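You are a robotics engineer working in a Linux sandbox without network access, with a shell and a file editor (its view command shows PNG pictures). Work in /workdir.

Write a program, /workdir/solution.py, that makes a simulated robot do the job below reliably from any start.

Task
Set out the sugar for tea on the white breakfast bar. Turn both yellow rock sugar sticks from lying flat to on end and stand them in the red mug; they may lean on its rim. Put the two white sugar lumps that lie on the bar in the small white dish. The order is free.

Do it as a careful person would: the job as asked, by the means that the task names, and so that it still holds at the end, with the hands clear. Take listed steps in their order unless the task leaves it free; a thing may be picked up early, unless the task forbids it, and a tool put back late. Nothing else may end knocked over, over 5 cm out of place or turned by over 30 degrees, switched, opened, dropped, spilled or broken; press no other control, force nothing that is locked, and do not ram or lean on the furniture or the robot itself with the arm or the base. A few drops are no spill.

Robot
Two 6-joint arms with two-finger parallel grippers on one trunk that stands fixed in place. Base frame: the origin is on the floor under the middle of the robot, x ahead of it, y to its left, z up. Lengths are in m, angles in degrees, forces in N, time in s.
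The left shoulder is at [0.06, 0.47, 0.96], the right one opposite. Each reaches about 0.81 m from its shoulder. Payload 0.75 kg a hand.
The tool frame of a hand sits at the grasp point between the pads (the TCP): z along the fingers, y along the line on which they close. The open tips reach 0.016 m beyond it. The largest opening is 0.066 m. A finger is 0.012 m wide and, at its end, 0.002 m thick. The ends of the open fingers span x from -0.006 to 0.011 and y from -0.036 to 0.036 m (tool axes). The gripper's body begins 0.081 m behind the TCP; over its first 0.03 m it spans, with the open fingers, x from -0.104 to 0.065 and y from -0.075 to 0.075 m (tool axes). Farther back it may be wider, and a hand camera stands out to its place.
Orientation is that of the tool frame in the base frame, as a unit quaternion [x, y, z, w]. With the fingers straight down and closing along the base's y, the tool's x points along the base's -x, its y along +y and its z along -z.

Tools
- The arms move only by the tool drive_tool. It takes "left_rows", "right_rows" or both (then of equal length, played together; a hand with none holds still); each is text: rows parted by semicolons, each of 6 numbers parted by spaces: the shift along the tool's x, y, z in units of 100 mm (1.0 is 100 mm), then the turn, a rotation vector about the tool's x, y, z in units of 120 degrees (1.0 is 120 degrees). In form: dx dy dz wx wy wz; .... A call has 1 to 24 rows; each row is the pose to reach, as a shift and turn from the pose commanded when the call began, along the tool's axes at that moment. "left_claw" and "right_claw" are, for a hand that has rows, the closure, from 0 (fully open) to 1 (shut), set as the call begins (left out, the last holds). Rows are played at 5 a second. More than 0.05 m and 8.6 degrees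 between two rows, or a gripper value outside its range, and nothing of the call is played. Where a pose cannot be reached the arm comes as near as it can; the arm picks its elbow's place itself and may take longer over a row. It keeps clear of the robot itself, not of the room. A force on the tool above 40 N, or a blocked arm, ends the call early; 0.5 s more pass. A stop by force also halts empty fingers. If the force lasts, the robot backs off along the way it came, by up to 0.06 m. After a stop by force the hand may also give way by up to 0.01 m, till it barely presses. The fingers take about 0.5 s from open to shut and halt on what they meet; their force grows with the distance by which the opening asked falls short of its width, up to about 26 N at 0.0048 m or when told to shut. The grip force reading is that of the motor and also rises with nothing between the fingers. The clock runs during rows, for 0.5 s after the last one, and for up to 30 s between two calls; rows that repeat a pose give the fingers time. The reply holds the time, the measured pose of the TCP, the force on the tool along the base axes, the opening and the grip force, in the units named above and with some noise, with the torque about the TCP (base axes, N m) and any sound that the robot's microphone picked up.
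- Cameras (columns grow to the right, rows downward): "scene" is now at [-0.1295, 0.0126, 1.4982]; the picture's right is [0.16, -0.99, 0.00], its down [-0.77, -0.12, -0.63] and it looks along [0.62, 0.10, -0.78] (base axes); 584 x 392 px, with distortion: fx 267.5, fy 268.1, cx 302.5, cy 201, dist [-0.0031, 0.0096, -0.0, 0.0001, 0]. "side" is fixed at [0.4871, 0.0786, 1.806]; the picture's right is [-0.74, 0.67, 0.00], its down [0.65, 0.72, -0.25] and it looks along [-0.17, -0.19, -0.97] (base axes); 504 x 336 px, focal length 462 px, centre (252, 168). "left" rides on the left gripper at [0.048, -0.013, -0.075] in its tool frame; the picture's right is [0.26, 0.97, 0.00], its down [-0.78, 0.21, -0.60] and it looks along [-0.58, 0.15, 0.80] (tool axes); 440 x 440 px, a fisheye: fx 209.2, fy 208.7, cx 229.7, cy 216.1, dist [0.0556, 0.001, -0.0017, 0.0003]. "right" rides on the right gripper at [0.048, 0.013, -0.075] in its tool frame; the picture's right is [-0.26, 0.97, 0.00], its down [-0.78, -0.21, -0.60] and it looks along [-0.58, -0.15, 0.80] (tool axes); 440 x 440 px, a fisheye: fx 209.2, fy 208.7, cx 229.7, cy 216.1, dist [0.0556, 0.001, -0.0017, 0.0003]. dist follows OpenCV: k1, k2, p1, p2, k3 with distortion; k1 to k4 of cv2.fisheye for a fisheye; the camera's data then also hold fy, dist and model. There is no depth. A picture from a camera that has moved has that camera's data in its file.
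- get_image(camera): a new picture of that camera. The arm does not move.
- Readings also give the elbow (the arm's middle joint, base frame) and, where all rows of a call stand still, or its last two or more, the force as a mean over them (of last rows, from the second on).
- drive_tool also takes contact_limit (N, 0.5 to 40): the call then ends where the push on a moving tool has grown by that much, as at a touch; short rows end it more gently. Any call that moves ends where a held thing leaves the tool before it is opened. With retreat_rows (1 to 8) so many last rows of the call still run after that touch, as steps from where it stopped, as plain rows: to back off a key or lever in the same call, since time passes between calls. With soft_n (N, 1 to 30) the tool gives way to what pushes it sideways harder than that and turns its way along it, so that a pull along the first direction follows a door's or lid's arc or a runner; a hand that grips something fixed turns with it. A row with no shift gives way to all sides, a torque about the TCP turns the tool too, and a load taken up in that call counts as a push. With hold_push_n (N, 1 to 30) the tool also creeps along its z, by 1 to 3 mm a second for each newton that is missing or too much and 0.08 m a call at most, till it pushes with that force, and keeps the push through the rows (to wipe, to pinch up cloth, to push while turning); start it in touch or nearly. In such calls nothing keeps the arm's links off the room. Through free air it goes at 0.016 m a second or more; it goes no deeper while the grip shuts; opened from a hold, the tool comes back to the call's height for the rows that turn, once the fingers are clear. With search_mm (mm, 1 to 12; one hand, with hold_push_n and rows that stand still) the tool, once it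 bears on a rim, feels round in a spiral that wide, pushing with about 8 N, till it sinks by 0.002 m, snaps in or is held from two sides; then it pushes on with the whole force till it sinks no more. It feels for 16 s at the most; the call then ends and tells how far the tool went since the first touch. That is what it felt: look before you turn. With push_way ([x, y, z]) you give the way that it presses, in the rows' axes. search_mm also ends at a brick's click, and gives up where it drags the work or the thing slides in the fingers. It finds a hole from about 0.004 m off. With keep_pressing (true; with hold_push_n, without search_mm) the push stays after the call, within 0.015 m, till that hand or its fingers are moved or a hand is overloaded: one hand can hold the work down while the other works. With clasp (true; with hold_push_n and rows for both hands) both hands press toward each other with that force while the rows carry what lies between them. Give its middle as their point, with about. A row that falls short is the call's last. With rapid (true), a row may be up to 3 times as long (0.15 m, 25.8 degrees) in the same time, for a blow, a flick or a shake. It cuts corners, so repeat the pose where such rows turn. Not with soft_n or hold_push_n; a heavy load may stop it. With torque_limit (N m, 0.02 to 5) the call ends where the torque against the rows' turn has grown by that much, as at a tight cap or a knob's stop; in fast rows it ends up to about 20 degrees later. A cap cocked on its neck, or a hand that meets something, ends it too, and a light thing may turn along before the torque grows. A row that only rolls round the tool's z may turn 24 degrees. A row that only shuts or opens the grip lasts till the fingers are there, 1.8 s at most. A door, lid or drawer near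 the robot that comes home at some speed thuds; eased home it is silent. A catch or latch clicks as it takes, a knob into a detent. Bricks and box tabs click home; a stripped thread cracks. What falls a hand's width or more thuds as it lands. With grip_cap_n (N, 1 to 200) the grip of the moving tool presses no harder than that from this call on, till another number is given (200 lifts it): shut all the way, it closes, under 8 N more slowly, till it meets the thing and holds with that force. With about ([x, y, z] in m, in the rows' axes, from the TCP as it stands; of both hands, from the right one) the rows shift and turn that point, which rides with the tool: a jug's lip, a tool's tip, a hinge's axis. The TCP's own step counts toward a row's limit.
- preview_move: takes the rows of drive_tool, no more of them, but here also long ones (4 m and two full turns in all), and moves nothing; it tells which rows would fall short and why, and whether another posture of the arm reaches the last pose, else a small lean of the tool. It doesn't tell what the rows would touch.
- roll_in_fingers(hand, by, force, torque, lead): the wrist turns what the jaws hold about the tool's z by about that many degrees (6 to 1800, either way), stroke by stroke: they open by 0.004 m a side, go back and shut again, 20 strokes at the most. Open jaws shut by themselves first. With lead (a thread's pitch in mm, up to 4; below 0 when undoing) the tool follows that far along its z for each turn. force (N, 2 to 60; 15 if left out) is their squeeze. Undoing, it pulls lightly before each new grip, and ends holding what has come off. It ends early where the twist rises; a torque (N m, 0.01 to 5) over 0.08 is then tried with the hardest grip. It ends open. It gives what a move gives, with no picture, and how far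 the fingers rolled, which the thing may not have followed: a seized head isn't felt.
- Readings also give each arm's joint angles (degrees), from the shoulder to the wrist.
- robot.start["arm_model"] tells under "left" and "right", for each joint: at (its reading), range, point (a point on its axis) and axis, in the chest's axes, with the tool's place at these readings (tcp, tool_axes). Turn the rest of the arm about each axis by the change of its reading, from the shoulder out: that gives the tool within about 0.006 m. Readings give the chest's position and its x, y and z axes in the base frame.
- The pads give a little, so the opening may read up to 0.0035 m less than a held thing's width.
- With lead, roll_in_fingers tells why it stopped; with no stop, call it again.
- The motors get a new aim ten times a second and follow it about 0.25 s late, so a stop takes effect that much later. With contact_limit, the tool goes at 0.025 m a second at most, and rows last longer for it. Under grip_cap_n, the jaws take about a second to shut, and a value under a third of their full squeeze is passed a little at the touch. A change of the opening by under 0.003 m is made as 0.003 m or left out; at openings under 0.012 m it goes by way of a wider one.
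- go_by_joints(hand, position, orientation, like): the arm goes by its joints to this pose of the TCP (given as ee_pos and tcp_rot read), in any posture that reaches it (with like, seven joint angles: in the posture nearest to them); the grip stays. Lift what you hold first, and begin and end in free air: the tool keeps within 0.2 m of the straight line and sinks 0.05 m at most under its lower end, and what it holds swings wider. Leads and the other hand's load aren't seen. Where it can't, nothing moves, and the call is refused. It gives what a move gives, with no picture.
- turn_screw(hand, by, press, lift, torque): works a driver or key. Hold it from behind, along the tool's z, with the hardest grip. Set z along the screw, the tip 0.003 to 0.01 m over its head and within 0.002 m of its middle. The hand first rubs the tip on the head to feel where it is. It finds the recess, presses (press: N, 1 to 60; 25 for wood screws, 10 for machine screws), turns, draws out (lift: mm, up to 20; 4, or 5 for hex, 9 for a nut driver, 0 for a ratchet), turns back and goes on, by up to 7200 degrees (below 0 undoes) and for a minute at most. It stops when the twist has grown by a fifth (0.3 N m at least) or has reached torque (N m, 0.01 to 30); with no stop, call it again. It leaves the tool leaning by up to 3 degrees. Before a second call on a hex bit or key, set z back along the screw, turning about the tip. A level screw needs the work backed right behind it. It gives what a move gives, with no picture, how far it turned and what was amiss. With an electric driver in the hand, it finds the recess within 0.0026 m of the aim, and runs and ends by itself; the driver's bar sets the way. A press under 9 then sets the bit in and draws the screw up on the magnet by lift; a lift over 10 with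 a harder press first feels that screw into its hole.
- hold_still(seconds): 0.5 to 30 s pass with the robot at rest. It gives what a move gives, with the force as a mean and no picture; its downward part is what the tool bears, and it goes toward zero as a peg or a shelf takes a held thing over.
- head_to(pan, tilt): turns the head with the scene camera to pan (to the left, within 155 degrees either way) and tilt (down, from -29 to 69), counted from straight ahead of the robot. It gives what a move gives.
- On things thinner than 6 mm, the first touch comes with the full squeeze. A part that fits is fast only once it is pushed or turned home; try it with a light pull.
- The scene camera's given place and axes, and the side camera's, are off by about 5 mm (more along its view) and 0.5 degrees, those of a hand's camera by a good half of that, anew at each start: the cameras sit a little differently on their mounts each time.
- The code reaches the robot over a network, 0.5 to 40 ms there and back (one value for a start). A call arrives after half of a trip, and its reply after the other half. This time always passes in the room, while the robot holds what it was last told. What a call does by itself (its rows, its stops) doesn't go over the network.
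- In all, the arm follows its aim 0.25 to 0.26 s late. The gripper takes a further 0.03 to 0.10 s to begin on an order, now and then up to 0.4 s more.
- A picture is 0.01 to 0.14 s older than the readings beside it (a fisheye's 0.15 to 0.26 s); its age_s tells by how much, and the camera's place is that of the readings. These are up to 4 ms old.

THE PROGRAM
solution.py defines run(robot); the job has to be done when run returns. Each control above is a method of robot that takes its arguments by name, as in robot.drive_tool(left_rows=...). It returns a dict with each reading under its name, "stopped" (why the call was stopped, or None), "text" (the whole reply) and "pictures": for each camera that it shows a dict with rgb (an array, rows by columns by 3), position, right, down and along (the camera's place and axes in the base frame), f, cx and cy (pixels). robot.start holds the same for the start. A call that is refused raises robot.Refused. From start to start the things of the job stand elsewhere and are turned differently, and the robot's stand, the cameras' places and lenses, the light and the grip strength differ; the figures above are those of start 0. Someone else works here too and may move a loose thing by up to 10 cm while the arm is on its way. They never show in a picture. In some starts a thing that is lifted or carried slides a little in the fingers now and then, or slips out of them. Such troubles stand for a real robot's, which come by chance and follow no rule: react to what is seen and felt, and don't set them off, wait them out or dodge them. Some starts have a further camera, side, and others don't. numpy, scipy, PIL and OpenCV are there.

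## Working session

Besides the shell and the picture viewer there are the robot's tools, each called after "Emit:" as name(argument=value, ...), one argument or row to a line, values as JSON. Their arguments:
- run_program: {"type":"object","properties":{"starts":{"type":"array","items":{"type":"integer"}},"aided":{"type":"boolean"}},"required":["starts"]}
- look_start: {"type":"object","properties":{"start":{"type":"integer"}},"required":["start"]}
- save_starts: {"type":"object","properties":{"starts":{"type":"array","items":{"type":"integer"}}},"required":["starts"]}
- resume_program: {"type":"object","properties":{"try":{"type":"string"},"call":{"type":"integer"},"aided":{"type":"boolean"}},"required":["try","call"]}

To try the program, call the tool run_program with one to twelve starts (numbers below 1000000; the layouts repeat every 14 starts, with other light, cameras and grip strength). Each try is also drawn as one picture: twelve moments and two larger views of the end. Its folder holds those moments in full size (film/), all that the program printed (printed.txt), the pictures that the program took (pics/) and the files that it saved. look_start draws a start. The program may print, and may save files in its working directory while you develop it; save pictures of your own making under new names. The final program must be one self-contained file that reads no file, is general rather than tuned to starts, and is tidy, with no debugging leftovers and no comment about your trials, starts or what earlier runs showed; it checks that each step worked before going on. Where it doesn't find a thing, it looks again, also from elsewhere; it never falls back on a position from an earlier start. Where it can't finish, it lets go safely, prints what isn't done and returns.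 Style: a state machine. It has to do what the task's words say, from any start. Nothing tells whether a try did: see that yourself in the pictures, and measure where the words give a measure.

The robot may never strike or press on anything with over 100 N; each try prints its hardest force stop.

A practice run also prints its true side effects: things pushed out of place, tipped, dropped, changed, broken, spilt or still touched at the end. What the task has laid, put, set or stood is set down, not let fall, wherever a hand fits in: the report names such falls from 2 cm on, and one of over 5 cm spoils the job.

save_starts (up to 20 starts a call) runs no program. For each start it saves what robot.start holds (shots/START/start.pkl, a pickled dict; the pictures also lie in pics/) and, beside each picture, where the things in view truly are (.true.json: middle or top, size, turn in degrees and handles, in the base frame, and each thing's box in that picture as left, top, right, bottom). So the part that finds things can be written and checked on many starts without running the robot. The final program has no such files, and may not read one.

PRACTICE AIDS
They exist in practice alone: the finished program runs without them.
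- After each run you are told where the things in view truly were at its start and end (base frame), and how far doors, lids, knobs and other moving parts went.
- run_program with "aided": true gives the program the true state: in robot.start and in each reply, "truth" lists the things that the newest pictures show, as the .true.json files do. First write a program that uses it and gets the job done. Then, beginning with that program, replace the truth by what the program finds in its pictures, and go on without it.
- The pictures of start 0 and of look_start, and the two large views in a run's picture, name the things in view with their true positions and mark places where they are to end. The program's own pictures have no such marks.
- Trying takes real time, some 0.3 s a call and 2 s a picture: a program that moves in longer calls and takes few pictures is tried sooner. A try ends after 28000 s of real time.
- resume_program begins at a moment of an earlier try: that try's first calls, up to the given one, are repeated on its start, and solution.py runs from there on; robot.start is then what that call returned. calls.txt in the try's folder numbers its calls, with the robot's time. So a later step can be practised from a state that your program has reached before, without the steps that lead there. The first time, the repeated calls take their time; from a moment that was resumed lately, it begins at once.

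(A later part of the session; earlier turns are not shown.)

```bash
cd /workdir && cat src/d_arm.py; cat dev/wrap.py
```

```text
# ---------------------------------------------------------------- the arms

BRISK, EASY, SLOW = (0.03, 6 * DEG), (0.018, 5 * DEG), (0.006, 2 * DEG)  # shift and turn of one row
ROW_LIMIT = 0.045, 8 * DEG
ELBOW_PACE = np.array([[38, 48, 65], [1.3, 3.5, 9]]) * DEG  # near full stretch, haste reads as force
STRETCHED = 58 * DEG
FRICTION = np.array([0.12, 0.95, 0.35, 0.15, 0.18, 0.15]) * DEG  # how far each joint trails its command
# At the shoulder: the offset at a middling lever arm, and the growth of offset and friction per metre of it.
MID_LEVER, SHOULDER_OFFSET, SHOULDER_SAG, SHOULDER_FRICTION = 0.45, 0.55 * DEG, 4.0 * DEG, 1.3 * DEG


class Halted(Exception):
    """A move or the check after it has failed."""


def turn_between(a, b):
    return Rotation.from_matrix(b @ np.swapaxes(a, -1, -2)).as_rotvec()


def between(start, end, count):
    """Poses evenly spaced along a straight line, both ends included."""
    share = np.linspace(0, 1, count)[:, None]
    turns = Rotation.from_rotvec(turn_between(start[1], end[1]) * share).as_matrix()
    return start[0] + (end[0] - start[0]) * share, turns @ start[1]


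def in_rows(start, poses):
    """The same poses, with more in between wherever a step is too long for one row."""
    for pose in poses:
        size = max(norm(pose[0] - start[0]) / ROW_LIMIT[0], norm(turn_between(start[1], pose[1])) / ROW_LIMIT[1])
        yield from list(zip(*between(start, pose, 2 + int(size))))[1:]
        start = pose


class Arm:
    """Moves one arm. Postures and poses passed in and out are true ones, as the map reckons them."""

    def __init__(self, robot, world, hand):
        self.robot, self.world, self.hand, self.model = robot, world, hand, world.models[hand]
        self.take(robot.start)
        self.command = self.read_pose
        self.way, self.trim = np.zeros(6), np.zeros(6)
        self.mount = View(robot.start["pictures"][hand], tool=self.read_pose).mount

    def take(self, reply):
        def reading(name):
            return np.array(reply[f"{self.hand}_{name}"], float)

        self.read_pose = reading("ee_pos"), Rotation.from_quat(reading("tcp_rot")).as_matrix()
        coarse = np.delete(reading("joint angles"), 2) * DEG
        fine = self.model.joints(*self.read_pose, coarse)
        self.read = fine if np.abs(fine - coarse).max() < 3 * DEG else coarse
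        self.opening = float(reading("grip_width"))

    @property
    def chain(self):
        return self.world.chain(self.hand)

    @property
    def posture(self):
        return self.read + self.world.offsets(self.hand)

    @property
    def pose(self):
        return self.chain.pose(self.posture)

    def picture(self):
        picture = self.robot.get_image(camera=self.hand)["pictures"][self.hand]
        return View(picture, self.hand, self.read, self.read_pose, self.opening)

    def play(self, poses, **options):
        """Send commanded poses as rows. After a stop the command is set anew and Halted raised."""
        poses = list(in_rows(self.command, poses))
        for first in range(0, len(poses), 24):
            (pos, axes), part = self.command, poses[first:first + 24]
            rows = [np.r_[(p - pos) @ axes * 10, turn_between(axes, a) @ axes / (120 * DEG)] for p, a in part]
            text = ";".join(" ".join(f"{value:.5f}" for value in row) for row in rows)
            reply = self.robot.drive_tool(**{f"{self.hand}_rows": text}, **options)
            self.take(reply)
            self.command = part[-1]
            astray = (norm(self.read_pose[0] - self.command[0]) > 0.06
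                      or norm(turn_between(self.read_pose[1], self.command[1])) > 8 * DEG)
            if reply["stopped"] or astray:
                self.resume()
                raise Halted(reply["stopped"] or "the arm fell short")

    def resume(self):
        self.command = pos, axes = self.read_pose
        self.way[:] = 0
        self.take(self.robot.go_by_joints(hand=self.hand, position=pos.tolist(), like=np.insert(
            self.read / DEG, 2, 0).tolist(), orientation=Rotation.from_matrix(axes).as_quat().tolist()))

    def aim(self, posture):
        """The command that brings the joints to rest at this posture, given the way they last moved."""
        command = posture - self.world.offsets(self.hand) + self.trim + FRICTION * self.way
        lever = self.model.lever(posture) - MID_LEVER
        command[1] += lever * (SHOULDER_FRICTION * self.way[1] - SHOULDER_SAG) - SHOULDER_OFFSET
        return self.model.pose(command)

    def claw(self, opening):
        return {} if opening is None else {f"{self.hand}_claw": float(np.clip(1 - opening / MAX_OPENING, 0, 1))}

    def follow(self, path, pace, opening=None, rest=2):
        """Run through a dense path of postures, easing in and out, and come to rest."""
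        (pos, axes), turns = self.chain.pose(path), np.abs(np.diff(path, axis=0))
        steps = np.max([norm(np.diff(pos, axis=0)) / pace[0], norm(turn_between(axes[:-1], axes[1:])) / pace[1],
                        turns.max(1) / (1.5 * pace[1]), turns[:, 2] / np.interp(path[1:, 2], *ELBOW_PACE)], 0)
        length = np.r_[0, np.cumsum(steps + 1e-9)]
        count = int(length[-1] + 2.3)
        speed = np.minimum(np.minimum(np.arange(count) + 1, count - np.arange(count)) * 0.35, 1)
        poses, last = [], path[0]
        for station in np.cumsum(speed) / speed.sum() * length[-1]:
            posture = np.array([np.interp(station, length, column) for column in path.T])
            self.way = np.clip(self.way + (posture - last) / (0.25 * DEG), -1, 1)
            poses.append(self.aim(posture))
            last = posture
        self.play(poses + poses[-1:] * rest, **self.claw(opening))
        if rest:
            self.trim = np.clip(self.trim + 0.6 * (path[-1] - self.posture) * self.way ** 4, -DEG, DEG)

    def sweep(self, path, pace, opening=None, rest=2):
        """Follow a path through free air. From near full stretch the shoulder rises before the elbow
        bends, as the friction of both together would read as a blow."""
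        bent = np.minimum(path[:, 2], STRETCHED).argmax()
        if path[bent, 2] > path[0, 2] + DEG and path[bent, 1] < path[0, 1]:
            raised = np.r_[path[0, 0], path[bent, 1] - 2 * DEG, path[0, 2:]]
            path = np.r_[np.linspace(path[0], raised, 8), np.linspace(raised, path[bent], 8), path[bent:]]
        self.follow(path, pace, opening, rest)

    def lift(self, height):
        """Raise the hand by the shoulder alone."""
        turn = height / max(self.chain.lever(self.posture), 0.25)
        self.follow(np.linspace(self.posture, self.posture - [0, turn, 0, 0, 0, 0], 4), EASY)

    def glide(self, pos, axes, pace):
        """Move the tool along a straight line."""
        path = self.chain.joints(*between(self.pose, (pos, axes), 12), self.posture)
        if np.isnan(path).any():
            raise Halted("out of reach")
        self.follow(path, pace)

    def settle(self, pos, axes, within=0.0012):
        """Take out what is left of the error, sparing the shoulder, which sticks."""
        for _ in range(3):
            now = self.pose
            if norm(now[0] - pos) < within:
                break

            def error(q):
                there = self.chain.pose(q)
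                return np.r_[(there[0] - pos) / 0.0005, turn_between(axes, there[1]) / DEG]

            r, slope = jacobian(error, self.posture)
            reluctance = np.diag(1 / (np.array([3, 0.25, 1, 2, 2, 3]) * DEG) ** 2)
            change = -np.linalg.solve(slope.T @ slope + reluctance, slope.T @ r)
            way = np.where(np.abs(change) > 0.2 * FRICTION, np.sign(change), self.way)
            command = self.model.joints(*self.command, self.read) + change + 0.7 * FRICTION * (way - self.way)
            self.way = way
            self.play([self.model.pose(command)] * 2)

    def grip(self, opening, **options):
        self.play([self.command] * 5, **self.claw(opening), **options)


# ---- development only
import pickle as _pickle, time as _time, traceback as _tb, copy as _copy
np.set_printoptions(precision=1, suppress=True, linewidth=220)
import builtins as _b
_T=[]
def print(*a):
    _T.append(' '.join(map(str,a)))
    if str(a[0]).startswith(('Done','Not done','Traceback')) or ': ' in str(a[0])[:12]: _b.print(_T[-1][:1500 if str(a[0]).startswith('Trace') else 60])
class _Spy:
    def __init__(s, robot):
        s._r = robot; s.start = robot.start; s.Refused = robot.Refused; s.log = [('start', {}, dict(robot.start))]; s.n = 0; s.t = 0; s.state = None
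    def __getattr__(s, name):
        f = getattr(s._r, name)
        def call(**k):
            s.n += 1
            r = f(**k); s.log.append((name, k, r)); s.t = r.get('time', s.t)
            if r.get('stopped'): print('   !! call', s.n, name, 'STOPPED', r['stopped'], '|', '')
            if 'short' in r.get('text', ''): print('   !! call', s.n, [l for l in r['text'].split('\n') if 'short' in l])
            return r
        return call
def _trace(cls, name, before=None, after=None):
    f = getattr(cls, name)
    def g(self, *a, **k):
        t0 = _time.process_time(); c = before(self, *a, **k) if before else None
        r = f(self, *a, **k)
        if after: after(self, r, c, _time.process_time() - t0, *a, **k)
        return r
    g.__name__ = name; setattr(cls, name, g)
def _enter(name):
    def f(job):
        SPY.state = name; SPY.job = job
        if name not in ('survey', 'choose', 'carry', 'grasp', 'set_down', 'begin'): print('[%d t=%.0f] %s' % (SPY.n, SPY.t, name), job.planner.arm.hand if job.planner else '', job.world.things.index(job.piece) if job.piece else '')
    return f
for _n in 'begin survey search choose inspect grasp carry set_down confirm review recover let_down'.split():
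    if hasattr(Job, _n): _trace(Job, _n, _enter(_n))
def _obs(W, r, c, dt, v, *a):
    if v.hand or r[1]: print(' %d %s %s' % (SPY.n, SPY.state[:4], (v.hand or 'head')[0]), ''.join(t.kind[0] if t in r[0] else '?' if t.place == 'bar' and W.in_view(v, t) else '-' if t.place == 'bar' else t.place[0].upper() for t in W.things),
          '%.1f' % (norm(v.pos - c) * 1000), [(t.kind, (W.xy(t) * 1000).round().astype(int).tolist()) for t in r[1]] or '')
_trace(World, 'observe', lambda W, v, *a: v.pos.copy(), _obs)
_trace(Hold, 'refit', lambda h, *a: (h.pos, h.axes), lambda h, r, c, dt, *a: norm(h.pos - c[0]) > 1e-6 and print('   refit', (h.pos - c[0]) * 1000, '%.0f' % (turn_between(c[1], h.axes)[1] / DEG)))
_trace(World, 'contents', None, lambda W, r, c, dt, v, t: print('   holds', [(np.ravel(x[::2, :2] if x.ndim > 1 else x[:2]) * 1000).round().astype(int).tolist() for x in r]))
LAG = []
_trace(Arm, 'glide', None, lambda a, r, c, dt, pos, axes, pace: LAG.append((a.pose[0] - pos) * 1000))
def _tv(job, v, c, dt, head=False):
    SPY.log.append(('note', dict(n=SPY.n, state=SPY.state, hand=job.planner.arm.hand if job.planner else None, pose=job.planner and job.arm.pose, cam=(v.pos, v.axes), x=job.world.x.copy(),
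        things=[(t.place, t.rest) for t in job.world.things], piece=job.piece and job.world.things.index(job.piece), hold=job.hold and (job.hold.pos, job.hold.axes, job.hold.width)), None))
_trace(Job, 'take_view', None, _tv)
def _desc(job, r, c, dt, st, *a):
    print(' %d down c%.1f %s tilt %.0f left %s lag %s side %.0f' % (SPY.n, st.cost, '' if st.final else 'RELAY', np.arccos(-st.axes[2, 2]) / DEG, (job.arm.pose[0] - st.pos) * 1000, np.array(LAG)[:, 2].round().astype(int), norm(np.array(LAG)[:, :2]).max()))
    job.take_view()
_trace(Job, 'descend', lambda *a: LAG.clear(), _desc)
_trace(Job, 'plan_grasp', None, lambda job, r, c, dt, piece, pl: len(pl) > 1 and print(' plan', job.world.things.index(piece), r and (r[0].arm.hand, round(float(r[1].cost), 1), r[1].final), '%.1fs' % dt))
_run = run
def run(robot):
    global SPY
    SPY = _Spy(robot)
    try: _run(SPY)
    except Exception: print(_tb.format_exc())
    finally:
        _pickle.dump(SPY.log, open('log.pkl', 'wb')); W = SPY.job.world
        print('t', SPY.t); open('trace.txt','w').write('\n'.join(_T)+'\n')
```

```bash
cd /workdir && cat src/e_plan.py
```

```text
# ---------------------------------------------------------------- planning

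FINGER_BALLS = [  # place along the finger, radius, places across it
    (0.014, 0.002, (0.0, 0.0035, 0.007)), (0.009, 0.003, (-0.001, 0.007)), (0.002, 0.0045, (-0.003, 0.007)),
    (-0.008, 0.007, (-0.005, 0.008)), (-0.02, 0.010, (-0.007, 0.008)), (-0.035, 0.014, (-0.01, 0.008)),
    (-0.055, 0.016, (-0.016, 0.015)), (-0.07, 0.016, (-0.016, 0.015))]
BODY_BALLS = np.array(
    [(x, y, -0.09, 0.023) for x in (-0.01, 0.01) for y in (-0.062, -0.031, 0, 0.031, 0.062)]
    + [(0.053, 0, -0.087, 0.024), (-0.05, 0, -0.11, 0.028), (-0.095, 0, -0.123, 0.044)]
    + [(0, 0, z, 0.046) for z in (-0.13, -0.17, -0.21, -0.25)])

# Pieces in their own axes: the origin is the sugar's middle, x runs along a stick to its handle.
SUGAR_BOX = {"lump": box_corners(*np.outer([LUMP_SIDE, LUMP_SIDE, LUMP_HEIGHT], [-0.5, 0.5])),
             "stick": box_corners(*np.outer([SUGAR_LENGTH, SUGAR_SIDE, SUGAR_SIDE], [-0.5, 0.5]))}
STICK_LINE = np.outer([-SUGAR_LENGTH / 2, SUGAR_LENGTH / 2, HANDLE_END], [1, 0, 0])
SUGAR_RADIUS = 0.0105
PIECE_BALLS = {"lump": np.array([(0, 0, 0, SUGAR_RADIUS)]),
               "stick": np.array([(x, 0, 0, SUGAR_RADIUS) for x in np.linspace(-0.023, 0.023, 6)]
                                 + [(x, 0, 0, WOOD_RADIUS) for x in np.linspace(0.037, HANDLE_END, 9)])}

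WALLS = {"mug": np.array([[MUG_INNER + 0.002, 0], [MUG_INNER + 0.002, MUG_HEIGHT - 0.002]]),
         "dish": np.array([[DISH_FLAT + 0.002, 0.002], [DISH_RIM - 0.001, DISH_HEIGHT - 0.002]])}
EXTENT, FAR = {"mug": 0.08, "dish": 0.05, "lump": 0.011, "stick": 0.08}, 0.04

TIP_GAP, HOVER, LIFT, DROP = {"lump": 0.003, "stick": 0.0015}, 0.03, 0.04, 0.003
RELAY_COST = 5.0


class NoWay(Exception):
    """No free path or posture was found."""


@dataclass
class Hold:
    """A piece in the hand: its own axes in those of the tool, and the width that the jaws hold."""
    piece: Thing
    pos: np.ndarray
    axes: np.ndarray
    width: float

    def points(self, shape):
        return carried(self.pos, self.axes, shape)

    @property
    def anchor(self):
        """The point by which the piece is aimed: a stick's sugar end, a lump's middle."""
        return self.points(STICK_LINE)[0] if self.piece.kind == "stick" else self.pos

    def balls(self):
        balls = PIECE_BALLS[self.piece.kind]
        return np.c_[self.points(balls[:, :3]), balls[:, 3]]

    def frame(self, tool):
        """The piece's middle and axes for a pose of the tool."""
        return tool[0] + tool[1] @ self.pos, tool[1] @ self.axes

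    def body(self, tool):
        if self.piece.kind == "stick":
            return stick_body(carried(*self.frame(tool), STICK_LINE))
        return [carried(*self.frame(tool), 1.3 * SUGAR_BOX["lump"])]

    def matches(self, opening):
        """Whether jaws that stopped at this opening can be holding the piece."""
        return 0.2 * self.width < opening < self.width + 0.006

    def refit(self, views, tool, others):
        """Follow a stick that has swung or slid between the pads."""
        swing, slide, sink = grid(np.r_[0, -9:0:3, 2:30:2, 30:100:4] * DEG, np.array([0, -3, 3, 6, 10, 15]) * 0.001,
                                  np.array([0, -3, 3]) * 0.001)
        along, pivot = self.axes[:, 0], FINGERTIPS - [0, 0, 0.007]
        pivot = self.pos + along * ((pivot - self.pos) @ along)
        shift = self.pos - pivot - along * slide[:, None] - self.axes[:, 2] * sink[:, None]
        pos, axes = pivot + apply(rot(1, -swing), shift), rot(1, -swing) @ self.axes
        bodies = carried(*tool, carried(pos, axes, SUGAR_BOX["stick"]))
        fit = sum(sugar_cover(view, bodies, others) * (1 if view.hand else 0.15) for view in views)
        fit -= 0.025 * np.sqrt(np.abs(swing) / 0.1 + np.abs(slide) / 0.004 + np.abs(sink) / 0.002)
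        self.pos, self.axes = pos[fit.argmax()], axes[fit.argmax()]


@dataclass
class Stroke:
    """A straight way down to grasp or to let go, and the way out again."""
    cost: float
    pos: np.ndarray
    axes: np.ndarray
    entry: np.ndarray
    exit: np.ndarray
    opening: float
    hold: Hold
    final: bool = True
    frame: tuple = None


def hand_balls(opening, hold=None):
    fingers = [(x, side * (opening / 2 + radius), z, radius)
               for side in (-1, 1) for z, radius, across in FINGER_BALLS for x in across]
    return np.concatenate([fingers, BODY_BALLS] + ([hold.balls()] if hold else []))


def shortfall(value, wanted):
    return np.maximum(1 - value / wanted, 0) ** 2


def cheapest(costs, extra, batch=60):
    """Near the least of costs + extra(indices), and its index; `extra` is worked out as far as needed."""
    order = np.argsort(costs)[:np.isfinite(costs).sum()]
    best = np.inf, None
    for first in range(0, len(order), batch):
        part = order[first:first + batch]
        if costs[part[0]] >= best[0] - 0.3:
            break
        totals = costs[part] + extra(part)
        if totals.min() < best[0]:
            best = totals.min(), part[totals.argmin()]
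    return best


def grips(kind, any_end):
    """Ways to take a piece: cost, turn and skew of the hand, tilt, place along it, width, opening."""
    if kind == "lump":
        turn, skew, tilt, spare = grid(np.arange(4) * 90, [0, -12, 12], np.arange(-20, 51, 10), [0.02, 0.012])
        cost = (tilt / 30) ** 2 + (skew / 12) ** 2 + 0.3 * (spare < 0.02)
        station, width = 0 * spare, 0 * spare + LUMP_SIDE
    else:
        turn, skew, tilt, station, spare = grid(
            [0, 180] if any_end else [0], [0, -5, 5, -10, 10], np.arange(-40, 41 if any_end else 11, 5),
            [0.0, 0.05, 0.075] if any_end else [0.068, 0.08, 0.093], [0.022, 0.013])
        width = np.where(station > 0, 2 * WOOD_RADIUS, SUGAR_SIDE)
        ideal = (0, 0.05) if any_end else (-28, 0.068)
        cost = (((tilt - ideal[0]) / 22) ** 2 + (skew / 7) ** 2 + 10 * np.abs(station - ideal[1])
                + 0.3 * (spare < 0.02))
    return cost, turn * DEG, skew * DEG, tilt * DEG, station, width, width + spare


def grip_pose(kind, turn, tilt, station):
    """The tool in the piece's axes, with the fingertips just off the bar."""
    axes = tool_axes(turn, tilt)
    height = MIDDLE_HEIGHT[kind] + 0.001 * (kind == "lump")
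    depth = (height - TIP_GAP[kind] - np.ptp(TIP_X) / 2 * np.abs(np.sin(tilt))) / np.cos(tilt)
    pad = np.stack([station, 0 * station, 0 * station + height - MIDDLE_HEIGHT[kind]], -1)
    return pad - apply(axes, FINGERTIPS) + axes[..., 2] * depth[..., None], axes


class Planner:
    """Chooses grasps, set-downs, viewpoints and paths for one arm, all by least cost."""

    def __init__(self, world, arm):
        self.world, self.arm = world, arm
        self.low, self.high = self.chain.limits[:, 0] + 3 * DEG, self.chain.limits[:, 1] - 3 * DEG
        self.low[2:5] = self.chain.crook + 13 * DEG, -120 * DEG, 12 * DEG
        self.high[3] = 120 * DEG
        self.dice = np.random.default_rng(0)

    @property
    def chain(self):
        return self.arm.chain

    def strain(self, q):
        """Zero where the joints have room; infinite at full stretch, at a stop, with the wrist
        straight, or where the gripper would meet the forearm."""
        read = q - self.world.offsets(self.arm.hand)
        room = np.minimum(read - self.low, self.high - read)
        cost = (shortfall(room, np.array([5, 6, 24, 25, 18, 5]) * DEG) * [2, 3, 8, 2, 2, 2]).sum(-1)
        off_forearm = 0.096 + 0.095 * np.sin(q[..., 4]) * np.cos(q[..., 5]) + 0.077 * np.cos(q[..., 4])
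        return np.where((room > 0).all(-1) & (off_forearm > 0), cost + 2 * shortfall(off_forearm, 0.015), np.inf)

    def variety(self, piece, count):
        """Costs that keep the arm from repeating just what has failed with this piece."""
        return piece.failures * self.dice.random(count)

    def azimuth(self, point):
        return bearing(point[:2] - self.chain.shoulder[:2])

    def facing(self, point):
        """An easy posture that points the hand toward a place."""
        azimuth = self.azimuth(point)
        reach = np.clip(norm(point[:2] - self.chain.shoulder[:2]), 0.35, 0.58)
        pos = at_height(self.chain.shoulder[:2] + unit(azimuth) * reach, self.world.bar_z + 0.13)
        return self.chain.joints(pos, tool_axes(azimuth, 25 * DEG))

    def distance_to(self, thing, points):
        world = self.world
        if thing.kind == "stick":
            end, neck, tip = world.stick_points(thing)
            inset = (neck - end) * 0.12
            return np.minimum(segment_distance(points, end + inset, neck - inset) - SUGAR_RADIUS,
                              segment_distance(points, neck, tip) - WOOD_RADIUS)
        if thing.kind == "lump":
            return norm(points - world.middle(thing)) - SUGAR_RADIUS
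        off = points - world.foot(thing)
        section = np.stack([norm(off[:, :2]), off[:, 2]], -1)
        gap = segment_distance(section, *WALLS[thing.kind]) - 0.002
        if thing is world.mug:
            aside = np.abs(wrap(HANDLE_WAYS[:, None] - world.handle_ways())).min(1) - 5 * DEG
            aside = np.interp(bearing(off), HANDLE_WAYS, np.maximum(aside, 0), period=2 * np.pi)
            turned = at_height(section[:, :1] * unit(aside), off[:, 2])
            gap = np.min([gap] + [norm(turned - [out, 0, up]) - 0.008 for out, up in MUG_HANDLE], 0)
        return gap

    def distance(self, points, radii):
        """From each set of balls to the nearest thing, up to FAR."""
        gaps, radii = np.full(points.shape[:-1], FAR), np.broadcast_to(radii, points.shape[:-1])
        for thing in self.world.obstacles():
            close = norm(points - self.world.middle(thing)) - radii < EXTENT[thing.kind] + FAR
            gaps[close] = np.minimum(gaps[close], self.distance_to(thing, points[close]) - radii[close])
        return gaps.min(-1)

    def clearance(self, q, opening, hold=None):
        """For each posture, how far arm, hand and load stay from the things and from the bar."""
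        balls = hand_balls(opening, hold)
        elbow, wrist, pos, axes = self.chain.frames(q)
        forearm = wrist[..., None, :] + (elbow - wrist)[..., None, :] * np.array([[0.2], [0.4], [0.6]])
        points = np.concatenate([carried(pos, axes, balls[:, :3]), forearm], -2)
        radii = np.r_[balls[:, 3], [0.045] * 3]
        return self.distance(points, radii), (points[..., 2] - radii).min(-1) - self.world.bar_z

    def crowding(self, q, opening, hold=None, wanted=0.012):
        """Cost of coming near things or bar along each line of postures."""
        things, bar = (gap.min(-1) for gap in self.clearance(q, opening, hold))
        return np.where((things > 0) & (bar > -0.004), 8 * shortfall(things, wanted), np.inf)

    def lines(self, pos, axes, shift, count):
        """Postures from each pose along a straight shift."""
        way = np.asarray(shift)[..., None, :] * np.linspace(0, 1, count)[:, None]
        return self.chain.joints(pos[..., None, :] + way, axes[..., None, :, :])

    def top_of(self, stroke):
        return self.chain.joints(stroke.pos + stroke.entry, stroke.axes)

    def put_in_vessel(self, hold, near=None):
        """The best set-down in mug or dish. The first piece goes to the far side, out of the way;
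        a stick enters nearer the mug's middle than where it will stand."""
        world, kind = self.world, hold.piece.kind
        foot = world.foot(world.vessel(hold.piece))
        swing = np.array([0, -15, 15, -30, 30, -50, 50, -70, 70, -90, 90])
        spots = np.r_[[np.zeros(3)], circle(np.zeros(3), 0.013, 12)]
        if kind == "stick":
            spots, aside = np.r_[spots, circle(np.zeros(3), 0.017, 12)], 0.017 * unit(45 * DEG)
            swing, lean, spot, inward, drop = grid(swing, [0, 5, -5, 9, 15, 22], range(len(spots)), [1, 0.5, 0], [DROP])
            tilt = np.pi / 2 - np.arctan2(-hold.axes[2, 0], -hold.axes[0, 0]) - lean * DEG
            cost, rise, floor = (lean / 9) ** 2, MUG_HEIGHT - MUG_FLOOR + 0.018, MUG_FLOOR
            opening, wanted = hold.width + 0.014, 0.009
        else:
            swing, tilt, spot, inward, drop = grid(swing, np.r_[-10:30:10, 30:71:5] * DEG, range(len(spots)), [0],
                                                   [DROP, 0.007, 0.011, 0.016])
            level, aside = (tool_axes(0, tilt) @ hold.axes)[:, 2, 2], np.array([0.013, 0])
            cost = 3 * (1 - level) + tilt ** 2 + ((drop - DROP) / 0.005) ** 2
            rise, floor = DISH_HEIGHT + 0.008, DISH_FLOOR
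            opening, wanted = hold.width + 0.008, 0.008
        if not world.placed(kind, "home"):
            cost = cost + 200 * norm(np.c_[spots[spot, 0], np.abs(spots[spot, 1])] - aside)
        azimuth = self.azimuth(foot)
        axes, spot = tool_axes(azimuth + swing * DEG, tilt), apply(rot(2, azimuth), spots[spot])
        pos = foot + spot - apply(axes, hold.anchor)
        pos[:, 2] += foot[2] + floor + drop - carried(pos, axes, hold.points(SUGAR_BOX[kind]))[..., 2].min(1)
        entry = UP * (rise - drop[:, None]) - spot * inward[:, None]
        exits = -axes[..., 2] * 0.045 if kind == "stick" else entry + UP * 0.015
        load, ends = hold.balls(), self.lines(pos, axes, entry, 2)
        cost = (cost + (swing / 70) ** 2 + self.strain(ends).max(1) + self.variety(hold.piece, len(cost))
                + 3 * shortfall(self.distance(carried(pos, axes, load[:, :3]), load[:, 3]), wanted))
        if kind == "stick":
            mouth = foot + spot * (1 - 0.8 * inward[:, None]) + UP * (MUG_HEIGHT - 0.005)
            cost += 10 * shortfall(self.distance(mouth[:, None], SUGAR_RADIUS), 0.02)
        if near is not None:
            cost += np.nan_to_num(norm(ends[:, 1] - near)) / (100 * DEG)

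        def crowding(i):
            down = self.lines(pos[i], axes[i], entry[i], 7 if kind == "stick" else 3)
            out = self.lines(pos[i], axes[i], exits[i], 3)
            free = np.isfinite(self.strain(down).max(1) + self.strain(out).max(1)
                               + self.crowding(down, hold.width, hold))
            return np.where(free, np.maximum(self.crowding(down, hold.width, None, wanted),
                                             self.crowding(out, opening, None, wanted)), np.inf)

        cost, k = cheapest(cost, crowding)
        return k is not None and Stroke(cost, pos[k], axes[k], entry[k], exits[k], opening, hold)

    def hold_for(self, piece, turn, tilt, station, width):
        pos, axes = grip_pose(piece.kind, turn * (piece.kind == "stick"), tilt, station)
        return Hold(piece, -pos @ axes, axes.T, width)

    def ease(self, piece, places, yaws):
        """For a piece lying at each place and yaw, the cost of taking it home in one go."""
        cost, turn, skew, tilt, station, width, _ = grips(piece.kind, False)
        best, puts = np.full(len(places), np.inf), {}
        for k in np.flatnonzero((skew == 0) & (station == station.min()))[::2]:
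            if tilt[k] not in puts:
                puts[tilt[k]] = self.put_in_vessel(self.hold_for(piece, turn[k], tilt[k], station[k], width[k]))
            if puts[tilt[k]]:
                pos, axes = grip_pose(piece.kind, turn[k], tilt[k], station[k])
                q = self.lines(places + apply(rot(2, yaws), pos), rot(2, yaws) @ axes, UP * LIFT, 2)
                best = np.minimum(best, cost[k] + puts[tilt[k]].cost + self.strain(q).max(1))
        return best

    def put_on_bar(self, places, yaws, onward, hold):
        """The best of these places to lay the piece flat, given the cost of going on from each."""
        axes = rot(2, yaws) @ hold.axes.T
        pos = places + UP * 0.002 - apply(axes, hold.pos)
        down, opening = self.lines(pos, axes, UP * LIFT, 3), hold.width + 0.016
        cost, k = cheapest(onward + self.strain(down).max(1), lambda i: self.crowding(down[i], opening, hold, 0.03))
        return k is not None and Stroke(cost + RELAY_COST, pos[k], axes[k], UP * LIFT, UP * LIFT, opening, hold, False)

    def pick(self, piece, sequel, any_end=False):
        """The best grasp, counting the cost of the set-down that `sequel` finds for it."""
        cost, turn, skew, tilt, station, width, opening = grips(piece.kind, any_end)
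        pos, axes = grip_pose(piece.kind, turn + skew, tilt, station)
        middle, frame = self.world.frame(piece)
        pos, axes = middle + apply(frame, pos), frame @ axes
        down = self.lines(pos, axes, UP * LIFT, 4)
        holds = [self.hold_for(piece, *grip) for grip in zip(turn, tilt, station, width)]
        cost = cost + self.strain(down).max(1) + 0.1 * np.nan_to_num(down[:, 0, 5]) ** 2
        cost += self.variety(piece, len(cost))
        for gap in np.unique(opening):
            fit = np.flatnonzero((opening == gap) & np.isfinite(cost))
            cost[fit] += self.crowding(down[fit], gap, None, 0.009)
        known = {}

        def later(part):
            key = holds[part[0]].pos.round(4).tobytes()
            if key not in known:
                put = sequel(holds[part[0]])
                known[key] = put.cost if put else np.inf
            return known[key]

        piece.place = "hand"
        cost, k = cheapest(cost, later, batch=1)
        piece.place = "bar"
        return k is not None and Stroke(cost, pos[k], axes[k], UP * HOVER, UP * LIFT, opening[k], holds[k],
                                        not any_end, self.world.frame(piece))

    def follow_piece(self, grasp):
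        """The same grasp at the piece's newest place, or False if it is not free there."""
        old, new = grasp.frame, self.world.frame(grasp.hold.piece)
        turn = new[1] @ old[1].T
        grasp = replace(grasp, pos=new[0] + turn @ (grasp.pos - old[0]), axes=turn @ grasp.axes, frame=new)
        down = self.lines(grasp.pos, grasp.axes, grasp.exit, 4)
        return np.isfinite(self.strain(down).max() + self.crowding(down, grasp.opening)) and grasp

    def visible(self, pos, axes, points, balls):
        """Which points the hand's camera sees from each pose, past its fingers, load and the mug."""
        lens, sight = self.arm.mount[0], self.arm.mount[1][:, 2]
        camera = pos + apply(axes, lens)
        rays = points - camera[:, None]
        local = rays @ axes / norm(rays)[..., None]
        blocks = balls[balls[:, 2] > -0.06]
        reach = norm(blocks[:, :3] - lens)
        covered = local @ (blocks[:, :3] - lens).T / reach > np.cos((blocks[:, 3] + 0.003) / reach)
        seen = (local @ sight > np.cos(53 * DEG)) & ~covered.any(-1)
        for share in np.linspace(0.1, 0.7, 7):
            off = points - rays * share - self.world.foot(self.world.mug)
            seen &= (norm(off[..., :2]) > MUG_OUTER + 0.005) | (off[..., 2] > MUG_HEIGHT)
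        return seen

    def best_view(self, pos, axes, cost, points, opening, hold=None, height=0.0):
        """Of these poses, the posture that best shows the points and keeps off things and bar."""
        q = self.chain.joints(pos, axes)
        cost = cost + self.strain(q) + 12 * (1 - self.visible(pos, axes, points, hand_balls(opening, hold)).mean(1))

        def danger(part):
            things, bar = self.clearance(q[part], opening, hold)
            low = 10 * shortfall(bar, height) if height else 0
            return np.where((things > 0.008) & (bar > 0.015), 5 * shortfall(things, FAR) + low, np.inf)

        k = cheapest(np.nan_to_num(cost, nan=np.inf, posinf=np.inf), danger)[1]
        if k is None:
            raise NoWay("no viewpoint")
        return q[k]

    def vantage(self, points, near, hold=None, tried=()):
        """A posture close to `near`, and away from camera places tried, with a wide view of the points."""
        world, middle = self.world, points.mean(0)
        opening = hold.width if hold else MAX_OPENING
        swing, nod, ahead, aside, reach = grid(
            np.array([0, -20, 20, -45, 45, -75, 75]) * DEG, np.array([0, -15, 15, -30, 30, -45, 45]) * DEG,
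            [0.05, -0.2], [0, -0.4, 0.4], [0.13, 0.155, 0.18, 0.22, 0.27, 0.33])
        axes = rot(2, swing) @ self.chain.pose(near)[1] @ rot(1, -nod)
        aim = apply(axes, np.stack([ahead, aside, np.ones_like(ahead)], -1))
        camera = middle - aim / norm(aim)[:, None] * reach[:, None]
        pos = camera - apply(axes, self.arm.mount[0])
        slant = norm(aim[:, :2]) / np.maximum(-aim[:, 2], 0.01)
        others = np.array([world.foot(t) + UP * LEVELS[t.kind] for t in world.placed()]).reshape(-1, 3)
        company = self.visible(pos, axes, others, hand_balls(opening, hold)) & (norm(others - middle) < 0.25)
        cost = 1.5 * slant ** 2 + 8 * reach + norm(self.chain.joints(pos, axes) - near) / ((35 if hold else 50) * DEG)
        cost += sum(8 * shortfall(norm(camera - earlier), 0.16) for earlier in tried) - 0.3 * company.sum(1)
        if hold:
            load = pos + apply(axes, hold.pos)
            cost += 8 * shortfall(world.margin_on_bar(load), 0.08) + 40 * load[:, 2]
        return self.best_view(pos, axes, cost, points, opening, hold, 0 if hold else 0.11)

    def close_view(self, grasp, points):
        """A posture just over a grasp, turned like it, that shows the points."""
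        back, up = grid([0, 0.015, 0.03, 0.05, 0.07, -0.02], [HOVER, 0.045, 0.06])
        level = at_height(unit(bearing(grasp.axes[:, 0])), 0.0)
        pos = grasp.pos + back[:, None] * level + up[:, None] * UP
        return self.best_view(pos, np.tile(grasp.axes, (len(pos), 1, 1)), 20 * np.abs(back) + 30 * up,
                              points, grasp.opening)

    def route(self, goal, opening, hold=None):
        """A free path to a posture. A load stays low and over bare bar; an empty hand goes far only high up."""
        start, t = self.arm.posture, np.linspace(0, 1, 41)[:, None]
        share = t * t * (3 - 2 * t)
        plain = start + (goal - start) * share
        pos, axes = self.chain.pose(plain)
        anchor = apply(axes, hold.pos if hold else FINGERTIPS)
        curved = pos + anchor
        straight = curved[0] + (curved[-1] - curved[0]) * share
        inward = at_height(-unit(self.azimuth(straight[20])), 0.0)
        bend, lift, pull, dodge = (a[:, None, None] for a in grid(
            [0, 1], [0, 0.02, 0.045, 0.08, 0.13], [0, 0.05, 0.11, -0.05], [0, -0.06, 0.06]))
        bump = np.sin(np.minimum(4 * np.minimum(t, 1 - t), 1) * np.pi / 2)
        ways = (straight + bend * (curved - straight) + bump * lift * UP
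                + np.sin(np.pi * share) * (pull * inward + dodge * np.cross(UP, inward)))
        paths = self.chain.joints(ways - anchor, axes, plain)
        inner = self.strain(paths[:, 3:-3])
        cost = (inner.mean(1) + 12 * norm(np.diff(ways, axis=1)).sum(1)
                + np.where(np.abs(np.diff(paths, axis=1)).max((1, 2)) < 20 * DEG, 0, np.inf))
        if hold:
            cost += 10 * shortfall(self.world.margin_on_bar(ways), 0.08).mean(1) + 15 * lift.ravel()
            for thing in self.world.placed():
                cost += 4 * shortfall(norm((ways - self.world.middle(thing))[..., :2]), 0.1).mean(1)
        ends = np.minimum(*self.clearance(plain[[0, -1]], opening, hold))
        allowed = np.minimum(ends + 0.25 * norm(ways[..., None, :] - curved[[0, -1]]), 0.025).min(-1)

        def danger(part):
            things, bar = self.clearance(paths[part], opening, hold)
            lack = np.maximum(allowed[part] - np.minimum(things, bar), 0).max(1)
            touch = (np.minimum(things, bar) < np.minimum(ends.min() - 0.002, 0.006)).any(1)
            low = 0 if hold else 25 * norm(curved[-1, :2] - curved[0, :2]) * shortfall(bar, 0.11).mean(1)
            return np.where(touch, np.inf, (lack / 0.004) ** 2 + low)

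        k = cheapest(cost, danger, batch=15)[1]
        if k is None:
            raise NoWay("no free path")
        return paths[k]
```

```bash
cd /workdir && cat src/f_job.py
```

```text
# ---------------------------------------------------------------- the job

PARK = np.array([0.25, 0.5, 1.15])
HEAD_POSES = [(0, 45), (-25, 50), (25, 50)]
GRIP_FORCE = {"lump": 15, "stick": 200}
STEP, BLOCKED = 0.013, 0.006  # a step of a descent, and the lag that shows a touch
MAX_FAILURES, MAX_SEARCHES, MAX_STEPS = 8, 3, 250


class Job:
    """The state machine: each state is a method that returns the next one, or None at the end.

    begin -> survey -> choose -> inspect -> grasp -> carry -> set_down -> confirm -> survey ...
    survey leads to search while a thing is missing, and choose to review when nothing is left
    to do. A halted move, a failed check or a dead end leads to recover.
    """

    def __init__(self, robot):
        start = robot.start
        self.robot, self.troubles = robot, (Halted, NoWay, ValueError, IndexError, cv2.error, robot.Refused)
        self.world = World({hand: Chain(start["arm_model"][hand], start["chest position"]) for hand in HANDS})
        self.planners = [Planner(self.world, Arm(robot, self.world, hand)) for hand in HANDS]
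        self.planner = self.piece = self.vessel = self.stroke = self.hold = self.escape = None
        self.vain_searches, self.calibrated, self.unchecked = 0, set(), []
        self.blind = {thing: [] for thing in self.world.things}  # camera places from which a thing did not show

    @property
    def arm(self):
        return self.planner.arm

    def run(self):
        state = self.begin
        for _ in range(MAX_STEPS):
            try:
                state = state()
            except self.troubles as trouble:
                print(f"{state.__name__}: {trouble}")
                state = self.recover
            if state is None:
                break
        self.finish()

    # ------------------------------------------------------------ looking

    def take_view(self, head=False):
        view = View(self.robot.get_image(camera="scene")["pictures"]["scene"]) if head else self.arm.picture()
        self.world.set_camera(view, self.world.x)
        return view

    def look_from(self, posture, opening=MAX_OPENING):
        """Go to a posture and add the hand's picture to the map; returns it, the things seen and those moved."""
        self.travel(posture, opening)
        view = self.take_view()
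        return view, *self.world.observe(view)

    def look_past_load(self):
        """Check the load in the hand's and the head's picture, and add both to the map."""
        world, views = self.world, [self.take_view(), self.take_view(head=True)]
        self.check_hold()
        if self.piece.kind == "stick":
            others = [world.body(thing)[0] for thing in world.obstacles() if thing.kind == "stick"]
            self.hold.refit(views, self.arm.pose, others)
        for view in views:
            view.held = np.any([view.silhouette(part, 2) for part in self.hold.body(self.arm.pose)], 0)
        seen, moved = world.observe(views[0])
        if self.vessel is world.mug and self.vessel in seen:
            standing = world.contents(views[0], self.vessel)
            if len(standing) == len(world.placed("stick", "home")):
                world.fill(self.vessel, standing)
        return views[0], seen, moved + world.observe(views[1], seen)[1]

    def check_hold(self):
        if not self.hold.matches(self.arm.opening):
            self.lose_piece()
            raise Halted(f"the {self.piece.kind} has slipped")

    def lose_piece(self):
        self.world.put(self.piece, self.hold.frame(self.arm.pose)[0])
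        self.hold, self.piece.place = None, "lost"

    # ------------------------------------------------------------ moving

    def travel(self, goal, opening=MAX_OPENING, rest=2):
        """Go to a posture by a free path; an empty hand takes this opening on the way."""
        if self.hold:
            self.arm.sweep(self.planner.route(goal, self.hold.width, self.hold), EASY, rest=rest)
        else:
            self.arm.sweep(self.planner.route(goal, max(opening, self.arm.opening)), BRISK, opening, rest)

    def descend(self, stroke):
        """Go down a stroke in short steps, and stop where the tool falls behind as at a touch."""
        start = self.escape = stroke.pos + stroke.entry
        for share in np.linspace(0, 1, 2 + int(norm(stroke.entry) / STEP))[1:]:
            goal = start - share * stroke.entry
            for _ in range(2):
                self.arm.glide(goal, stroke.axes, SLOW)
                if (self.arm.pose[0] - goal)[2] < BLOCKED:
                    break
            else:
                raise Halted("something is in the way")
        self.arm.settle(stroke.pos, stroke.axes)

    def withdraw(self, stroke):
        self.arm.glide(stroke.pos + stroke.exit, stroke.axes, EASY)
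        self.escape = None

    def park(self, planner):
        """Take an empty hand off the bar and out of the head camera's view."""
        arm = planner.arm
        goal = arm.chain.joints(PARK * [1, np.sign(arm.chain.shoulder[1]), 1], tool_axes(0, 20 * DEG))
        goal[5] = np.clip(arm.posture[5], -70 * DEG, 70 * DEG)
        if norm(arm.pose[0] - arm.chain.pose(goal)[0]) > 0.04:
            self.planner = planner
            arm.sweep(planner.route(goal, arm.opening), BRISK, rest=0)

    def use(self, planner):
        for other in self.planners:
            if other is not planner:
                self.park(other)
        self.planner = planner

    def nearest(self, point):
        return min(self.planners, key=lambda planner: norm((planner.chain.shoulder - point)[:2]))

    # ------------------------------------------------------------ planning

    def relays(self, piece):
        """Places and yaws at which the piece could be laid on the bar, and the cost of going on from each."""
        world = self.world
        x, y, yaws = grid(*(WORK_CENTRE[:, None] + np.arange(-WORK_HALF, WORK_HALF, 0.04)),
                          np.arange(0, 360, 30 if piece.kind == "lump" else 20) * DEG)
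        places = at_height(np.stack([x, y], -1), world.bar_z + MIDDLE_HEIGHT[piece.kind])
        room = world.margin_on_bar(carried(places, rot(2, yaws), PIECE_BALLS[piece.kind][:, :3])).min(1)
        places, yaws = places[room > 0.05], yaws[room > 0.05]
        onward = np.min([other.ease(piece, places, yaws) for other in self.planners], 0).clip(max=40)
        return places, yaws, onward + 6 * norm(places - world.foot(piece))

    def plan_grasp(self, piece, planners):
        """The best planner and grasp for a piece: straight home if that is easy, else by way of the bar."""
        options = [(planner, planner.pick(piece, planner.put_in_vessel)) for planner in planners]
        if not any(grasp and grasp.cost < RELAY_COST + 3 for _, grasp in options):
            relays = self.relays(piece)
            options += [(planner, planner.pick(piece, partial(planner.put_on_bar, *relays), True)) for planner in planners]
        return min((option for option in options if option[1]), key=lambda option: option[1].cost, default=None)

    def replan_grasp(self):
        option = self.plan_grasp(self.piece, [self.planner])
        if option is None:
            raise NoWay(f"no grasp for the {self.piece.kind}")
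        self.stroke = option[1]

    def replan_put(self, near=None):
        """Plan the way into the vessel or, failing that, onto the bar."""
        final = self.stroke.final and self.vessel.place == "bar" and self.piece.failures < MAX_FAILURES
        put = final and self.planner.put_in_vessel(self.hold, near)
        put = put or self.planner.put_on_bar(*self.relays(self.piece), self.hold)
        if not put:
            raise NoWay(f"no place for the {self.piece.kind}")
        self.stroke = put

    # ------------------------------------------------------------ states

    def begin(self):
        """Take both hands out of the way, and find the bar with the head."""
        self.use(None)
        for pan, tilt in HEAD_POSES:
            self.robot.head_to(pan=pan, tilt=tilt)
            self.world.outline = find_bar(self.take_view(head=True), WORK_CENTRE, WORK_HALF + 0.1, self.world.bar_z)
            if self.world.outline is not None:
                return self.survey
        return None

    def survey(self):
        """Map the bar from the head."""
        self.use(None)
        self.world.observe(self.take_view(head=True))
        return self.search if self.world.placed(place="lost") and self.vain_searches < MAX_SEARCHES else self.choose

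    def search(self):
        """Look for what is missing with the hand cameras, first where it was last, each time from other places."""
        world = self.world
        spots = WORK_CENTRE + np.stack(grid(*[np.arange(-WORK_HALF, WORK_HALF, 0.16)] * 2), -1)
        spots = at_height(spots + 0.055 * self.vain_searches, world.bar_z)
        spots = [spot for spot in spots if world.margin_on_bar(spot) > -0.02
                 and norm(spot - self.nearest(spot).chain.shoulder) < 0.85]
        self.vain_searches += 1
        while spots and world.placed(place="lost"):
            spots.sort(key=lambda spot: norm(spot - world.foot(world.placed(place="lost")[0])))
            spot = spots.pop(0)
            self.use(self.nearest(spot))
            with suppress(NoWay):
                self.look_from(self.planner.vantage(circle(spot, 0.08), self.planner.facing(spot)))
        missing = [world.vessel(piece) for piece in world.pieces if piece.place == "lost"]
        self.unchecked += [v for v in world.placed() if v in missing and v not in self.unchecked]
        if not world.placed(place="lost"):
            self.vain_searches -= 1
            return self.choose
        return self.review if self.unchecked else self.survey

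    def choose(self):
        """Take the easiest piece next; lumps go first, while nothing stands in the mug."""
        world, options = self.world, []
        for piece in sorted(world.pieces, key=lambda piece: piece.failures):
            if piece.place == world.vessel(piece).place == "bar" and piece.failures < MAX_FAILURES:
                option = self.plan_grasp(piece, self.planners)
                if option:
                    options.append((option[1].cost + 2 * piece.failures + 8 * (piece.kind == "stick"), piece, *option))
                    if options[-1][0] < 5 + 8 * (piece.kind == "stick") * (not world.placed("lump")):
                        break
        if not options:
            return self.review if self.unchecked else None
        _, self.piece, planner, self.stroke = min(options, key=lambda option: option[0])
        self.vessel = world.vessel(self.piece)
        self.use(planner)
        return self.inspect

    def inspect(self):
        """See the piece from above; an arm's first turn also takes in the vessel, to learn its errors."""
        world, planner, piece = self.world, self.planner, self.piece
        near, tried = planner.chain.joints(self.stroke.pos, self.stroke.axes), self.blind[piece][-3:]
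        if planner not in self.calibrated:
            self.calibrated.add(planner)
            view, _, _ = self.look_from(planner.vantage(world.marks(self.vessel), planner.facing(world.foot(self.vessel))))
            tried.append(view.pos)
        for _ in range(2):
            view, seen, _ = self.look_from(planner.vantage(world.marks(piece), near, tried=tried))
            if piece in seen:
                return self.grasp
            tried.append(view.pos)
        piece.place, self.blind[piece] = "lost", tried
        world.ghosts.append((piece.kind, world.xy(piece)))
        raise NoWay(f"the {piece.kind} is not where it was")

    def grasp(self):
        """Take a last look from close by, go down, shut the jaws, lift, and check the load."""
        world, piece = self.world, self.piece
        self.replan_grasp()
        view, seen, moved = self.look_from(self.planner.close_view(self.stroke, world.marks(piece)), self.stroke.opening)
        if piece in moved or (piece not in seen and world.in_view(view, piece)):
            piece.failures += 1
            return self.inspect if piece.failures < MAX_FAILURES else self.survey
        self.stroke = self.planner.follow_piece(self.stroke)
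        if moved or not self.stroke:
            self.replan_grasp()
        grasp = self.stroke
        self.travel(self.planner.top_of(grasp), grasp.opening)
        self.descend(grasp)
        self.arm.grip(0, grip_cap_n=GRIP_FORCE[piece.kind])
        if not grasp.hold.matches(self.arm.opening):
            self.arm.grip(grasp.opening)
            raise Halted(f"the jaws missed the {piece.kind}")
        self.hold, piece.place = grasp.hold, "hand"
        self.withdraw(grasp)
        self.look_past_load()
        return self.carry

    def carry(self):
        """Bring the piece to where the hand's camera sees the vessel, and plan the set-down on that."""
        world, vessel, tried = self.world, self.vessel, []
        self.replan_put()
        while self.stroke.final:
            self.travel(self.planner.vantage(world.marks(vessel), self.planner.top_of(self.stroke), self.hold, tried))
            view, seen, moved = self.look_past_load()
            tried.append(view.pos)
            sure = vessel in seen and vessel not in moved
            if not sure and len(tried) == 4:
                vessel.place = "lost"
                self.piece.failures += 1
            self.replan_put(self.arm.posture)
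            if sure:
                break
        return self.set_down

    def set_down(self):
        """Look once more from the top, lower the piece till it all but touches, let go and draw back."""
        world, piece, put = self.world, self.piece, self.stroke
        self.travel(self.planner.top_of(put))
        foot, anchor = world.foot(self.vessel), self.hold.anchor
        moved = self.look_past_load()[2]
        if (moved or norm(self.hold.anchor - anchor) > 0.012) and piece.failures < MAX_FAILURES:
            piece.failures += 1
            return self.carry
        if put.final:
            put.pos = put.pos + world.foot(self.vessel) - foot + put.axes @ (anchor - self.hold.anchor)
        self.descend(put)
        self.check_hold()
        if put.final and self.vessel is world.mug and not world.mug_stands(self.take_view()):
            raise Halted("the mug is not around the stick")
        pos, axes = self.hold.frame(self.arm.pose)
        self.arm.grip(put.opening)
        self.hold = None
        if put.final:
            world.bring_home(piece, pos, axes)
            self.unchecked = [vessel for vessel in world.placed() if vessel in map(world.vessel, world.placed(place="home"))]
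        else:
            world.put(piece, pos, bearing(axes[:, 0]), 0.004)
        self.withdraw(put)
        return self.confirm if put.final else self.survey

    def confirm(self):
        """Count what the vessel holds, from up to three sides."""
        world, vessel, planner = self.world, self.vessel, self.planner
        expected = sum(world.vessel(piece) is vessel and piece.place != "bar" for piece in world.pieces)
        self.unchecked.remove(vessel)
        found, tried = [], self.blind[vessel]
        for _ in range(3):
            near = planner.facing(world.foot(vessel))
            view, seen, _ = self.look_from(planner.vantage(world.marks(vessel), near, tried=tried[-4:]))
            tried.append(view.pos)
            if vessel in seen:
                found = max(found, world.contents(view, vessel), key=len)
            if len(found) >= expected:
                tried.clear()
                break
        world.fill(vessel, found)
        return self.survey

    def review(self):
        """Turn to a vessel that has not been looked into since the last piece was moved."""
        self.piece, self.vessel = None, self.unchecked[0]
        self.use(self.nearest(self.world.foot(self.vessel)))
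        return self.confirm

    def recover(self):
        """Back out upward; then go on with the piece if it is still held, else look the bar over."""
        if self.piece:
            self.piece.failures += 1
        if self.hold and not self.hold.matches(self.arm.opening):
            self.lose_piece()
        escape, self.escape = self.escape, None
        with suppress(*self.troubles):
            if escape is not None:
                self.arm.glide(escape, self.arm.pose[1], EASY)
            elif self.planner and not self.hold:
                self.arm.lift(0.02)
        if self.hold and self.piece.failures > MAX_FAILURES + 1:
            self.let_down()
        return self.carry if self.hold else self.begin if self.world.outline is None else self.survey

    # ------------------------------------------------------------ the end

    def let_down(self):
        """Lower what the hand holds just where it is, till it touches, and let go."""
        pos, axes = self.arm.pose
        rise = UP * max(self.planner.clearance(self.arm.posture, self.hold.width, self.hold)[1], 0)
        stroke = Stroke(0, pos - rise, axes, rise, rise, self.hold.width + 0.014, self.hold)
        with suppress(*self.troubles):
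            self.descend(stroke)
        self.lose_piece()
        with suppress(*self.troubles):
            self.arm.grip(stroke.opening)
            self.withdraw(stroke)

    def finish(self):
        if self.hold:
            self.let_down()
        for planner in self.planners:
            with suppress(*self.troubles):
                self.park(planner)
        left = [piece for piece in self.world.pieces if piece.place != "home"]
        for piece in left:
            print(f"Not done: a {piece.kind} was not seen in the {self.world.vessel(piece).kind}.")
        if not left:
            print("Done: both sticks stand in the mug and both lumps lie in the dish.")


def run(robot):
    Job(robot).run()
```

Emit:
run_program(
  starts=[4],
  aided=true,
)

```text
start 4: the program ran to its end; ended at 277 s after 144 calls; force stops 0; side effects: none; picture: runs/017_start4/film.png
truly, at the start (base frame, m): rock sugar stick middle [0.423, -0.271, 0.903], turned 74.0 degrees; mug top [0.595, -0.331, 0.901], turned -72.0 degrees; rock sugar stick middle [0.317, -0.144, 0.903], turned 178.0 degrees; sugar lump middle [0.271, -0.109, 0.902], turned 41.0 degrees; ground walnut dish middle [0.526, -0.133, 0.911], turned 67.0 degrees; sugar lump middle [0.304, -0.02, 0.902], turned -9.0 degrees; mug middle [0.601, -0.349, 0.938], turned -72.0 degrees
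truly, at the end (base frame, m): rock sugar stick middle [0.606, -0.336, 0.97], turned 155.0 degrees; mug top [0.595, -0.331, 0.901], turned -73.0 degrees; rock sugar stick middle [0.579, -0.328, 0.97], turned 75.0 degrees; sugar lump middle [0.538, -0.124, 0.906], turned 36.0 degrees; ground walnut dish middle [0.526, -0.133, 0.911], turned 67.0 degrees; sugar lump middle [0.516, -0.14, 0.906], turned -51.0 degrees; mug middle [0.601, -0.349, 0.938], turned -73.0 degrees
Done: both sticks stand in the mug and both lumps lie in the
```

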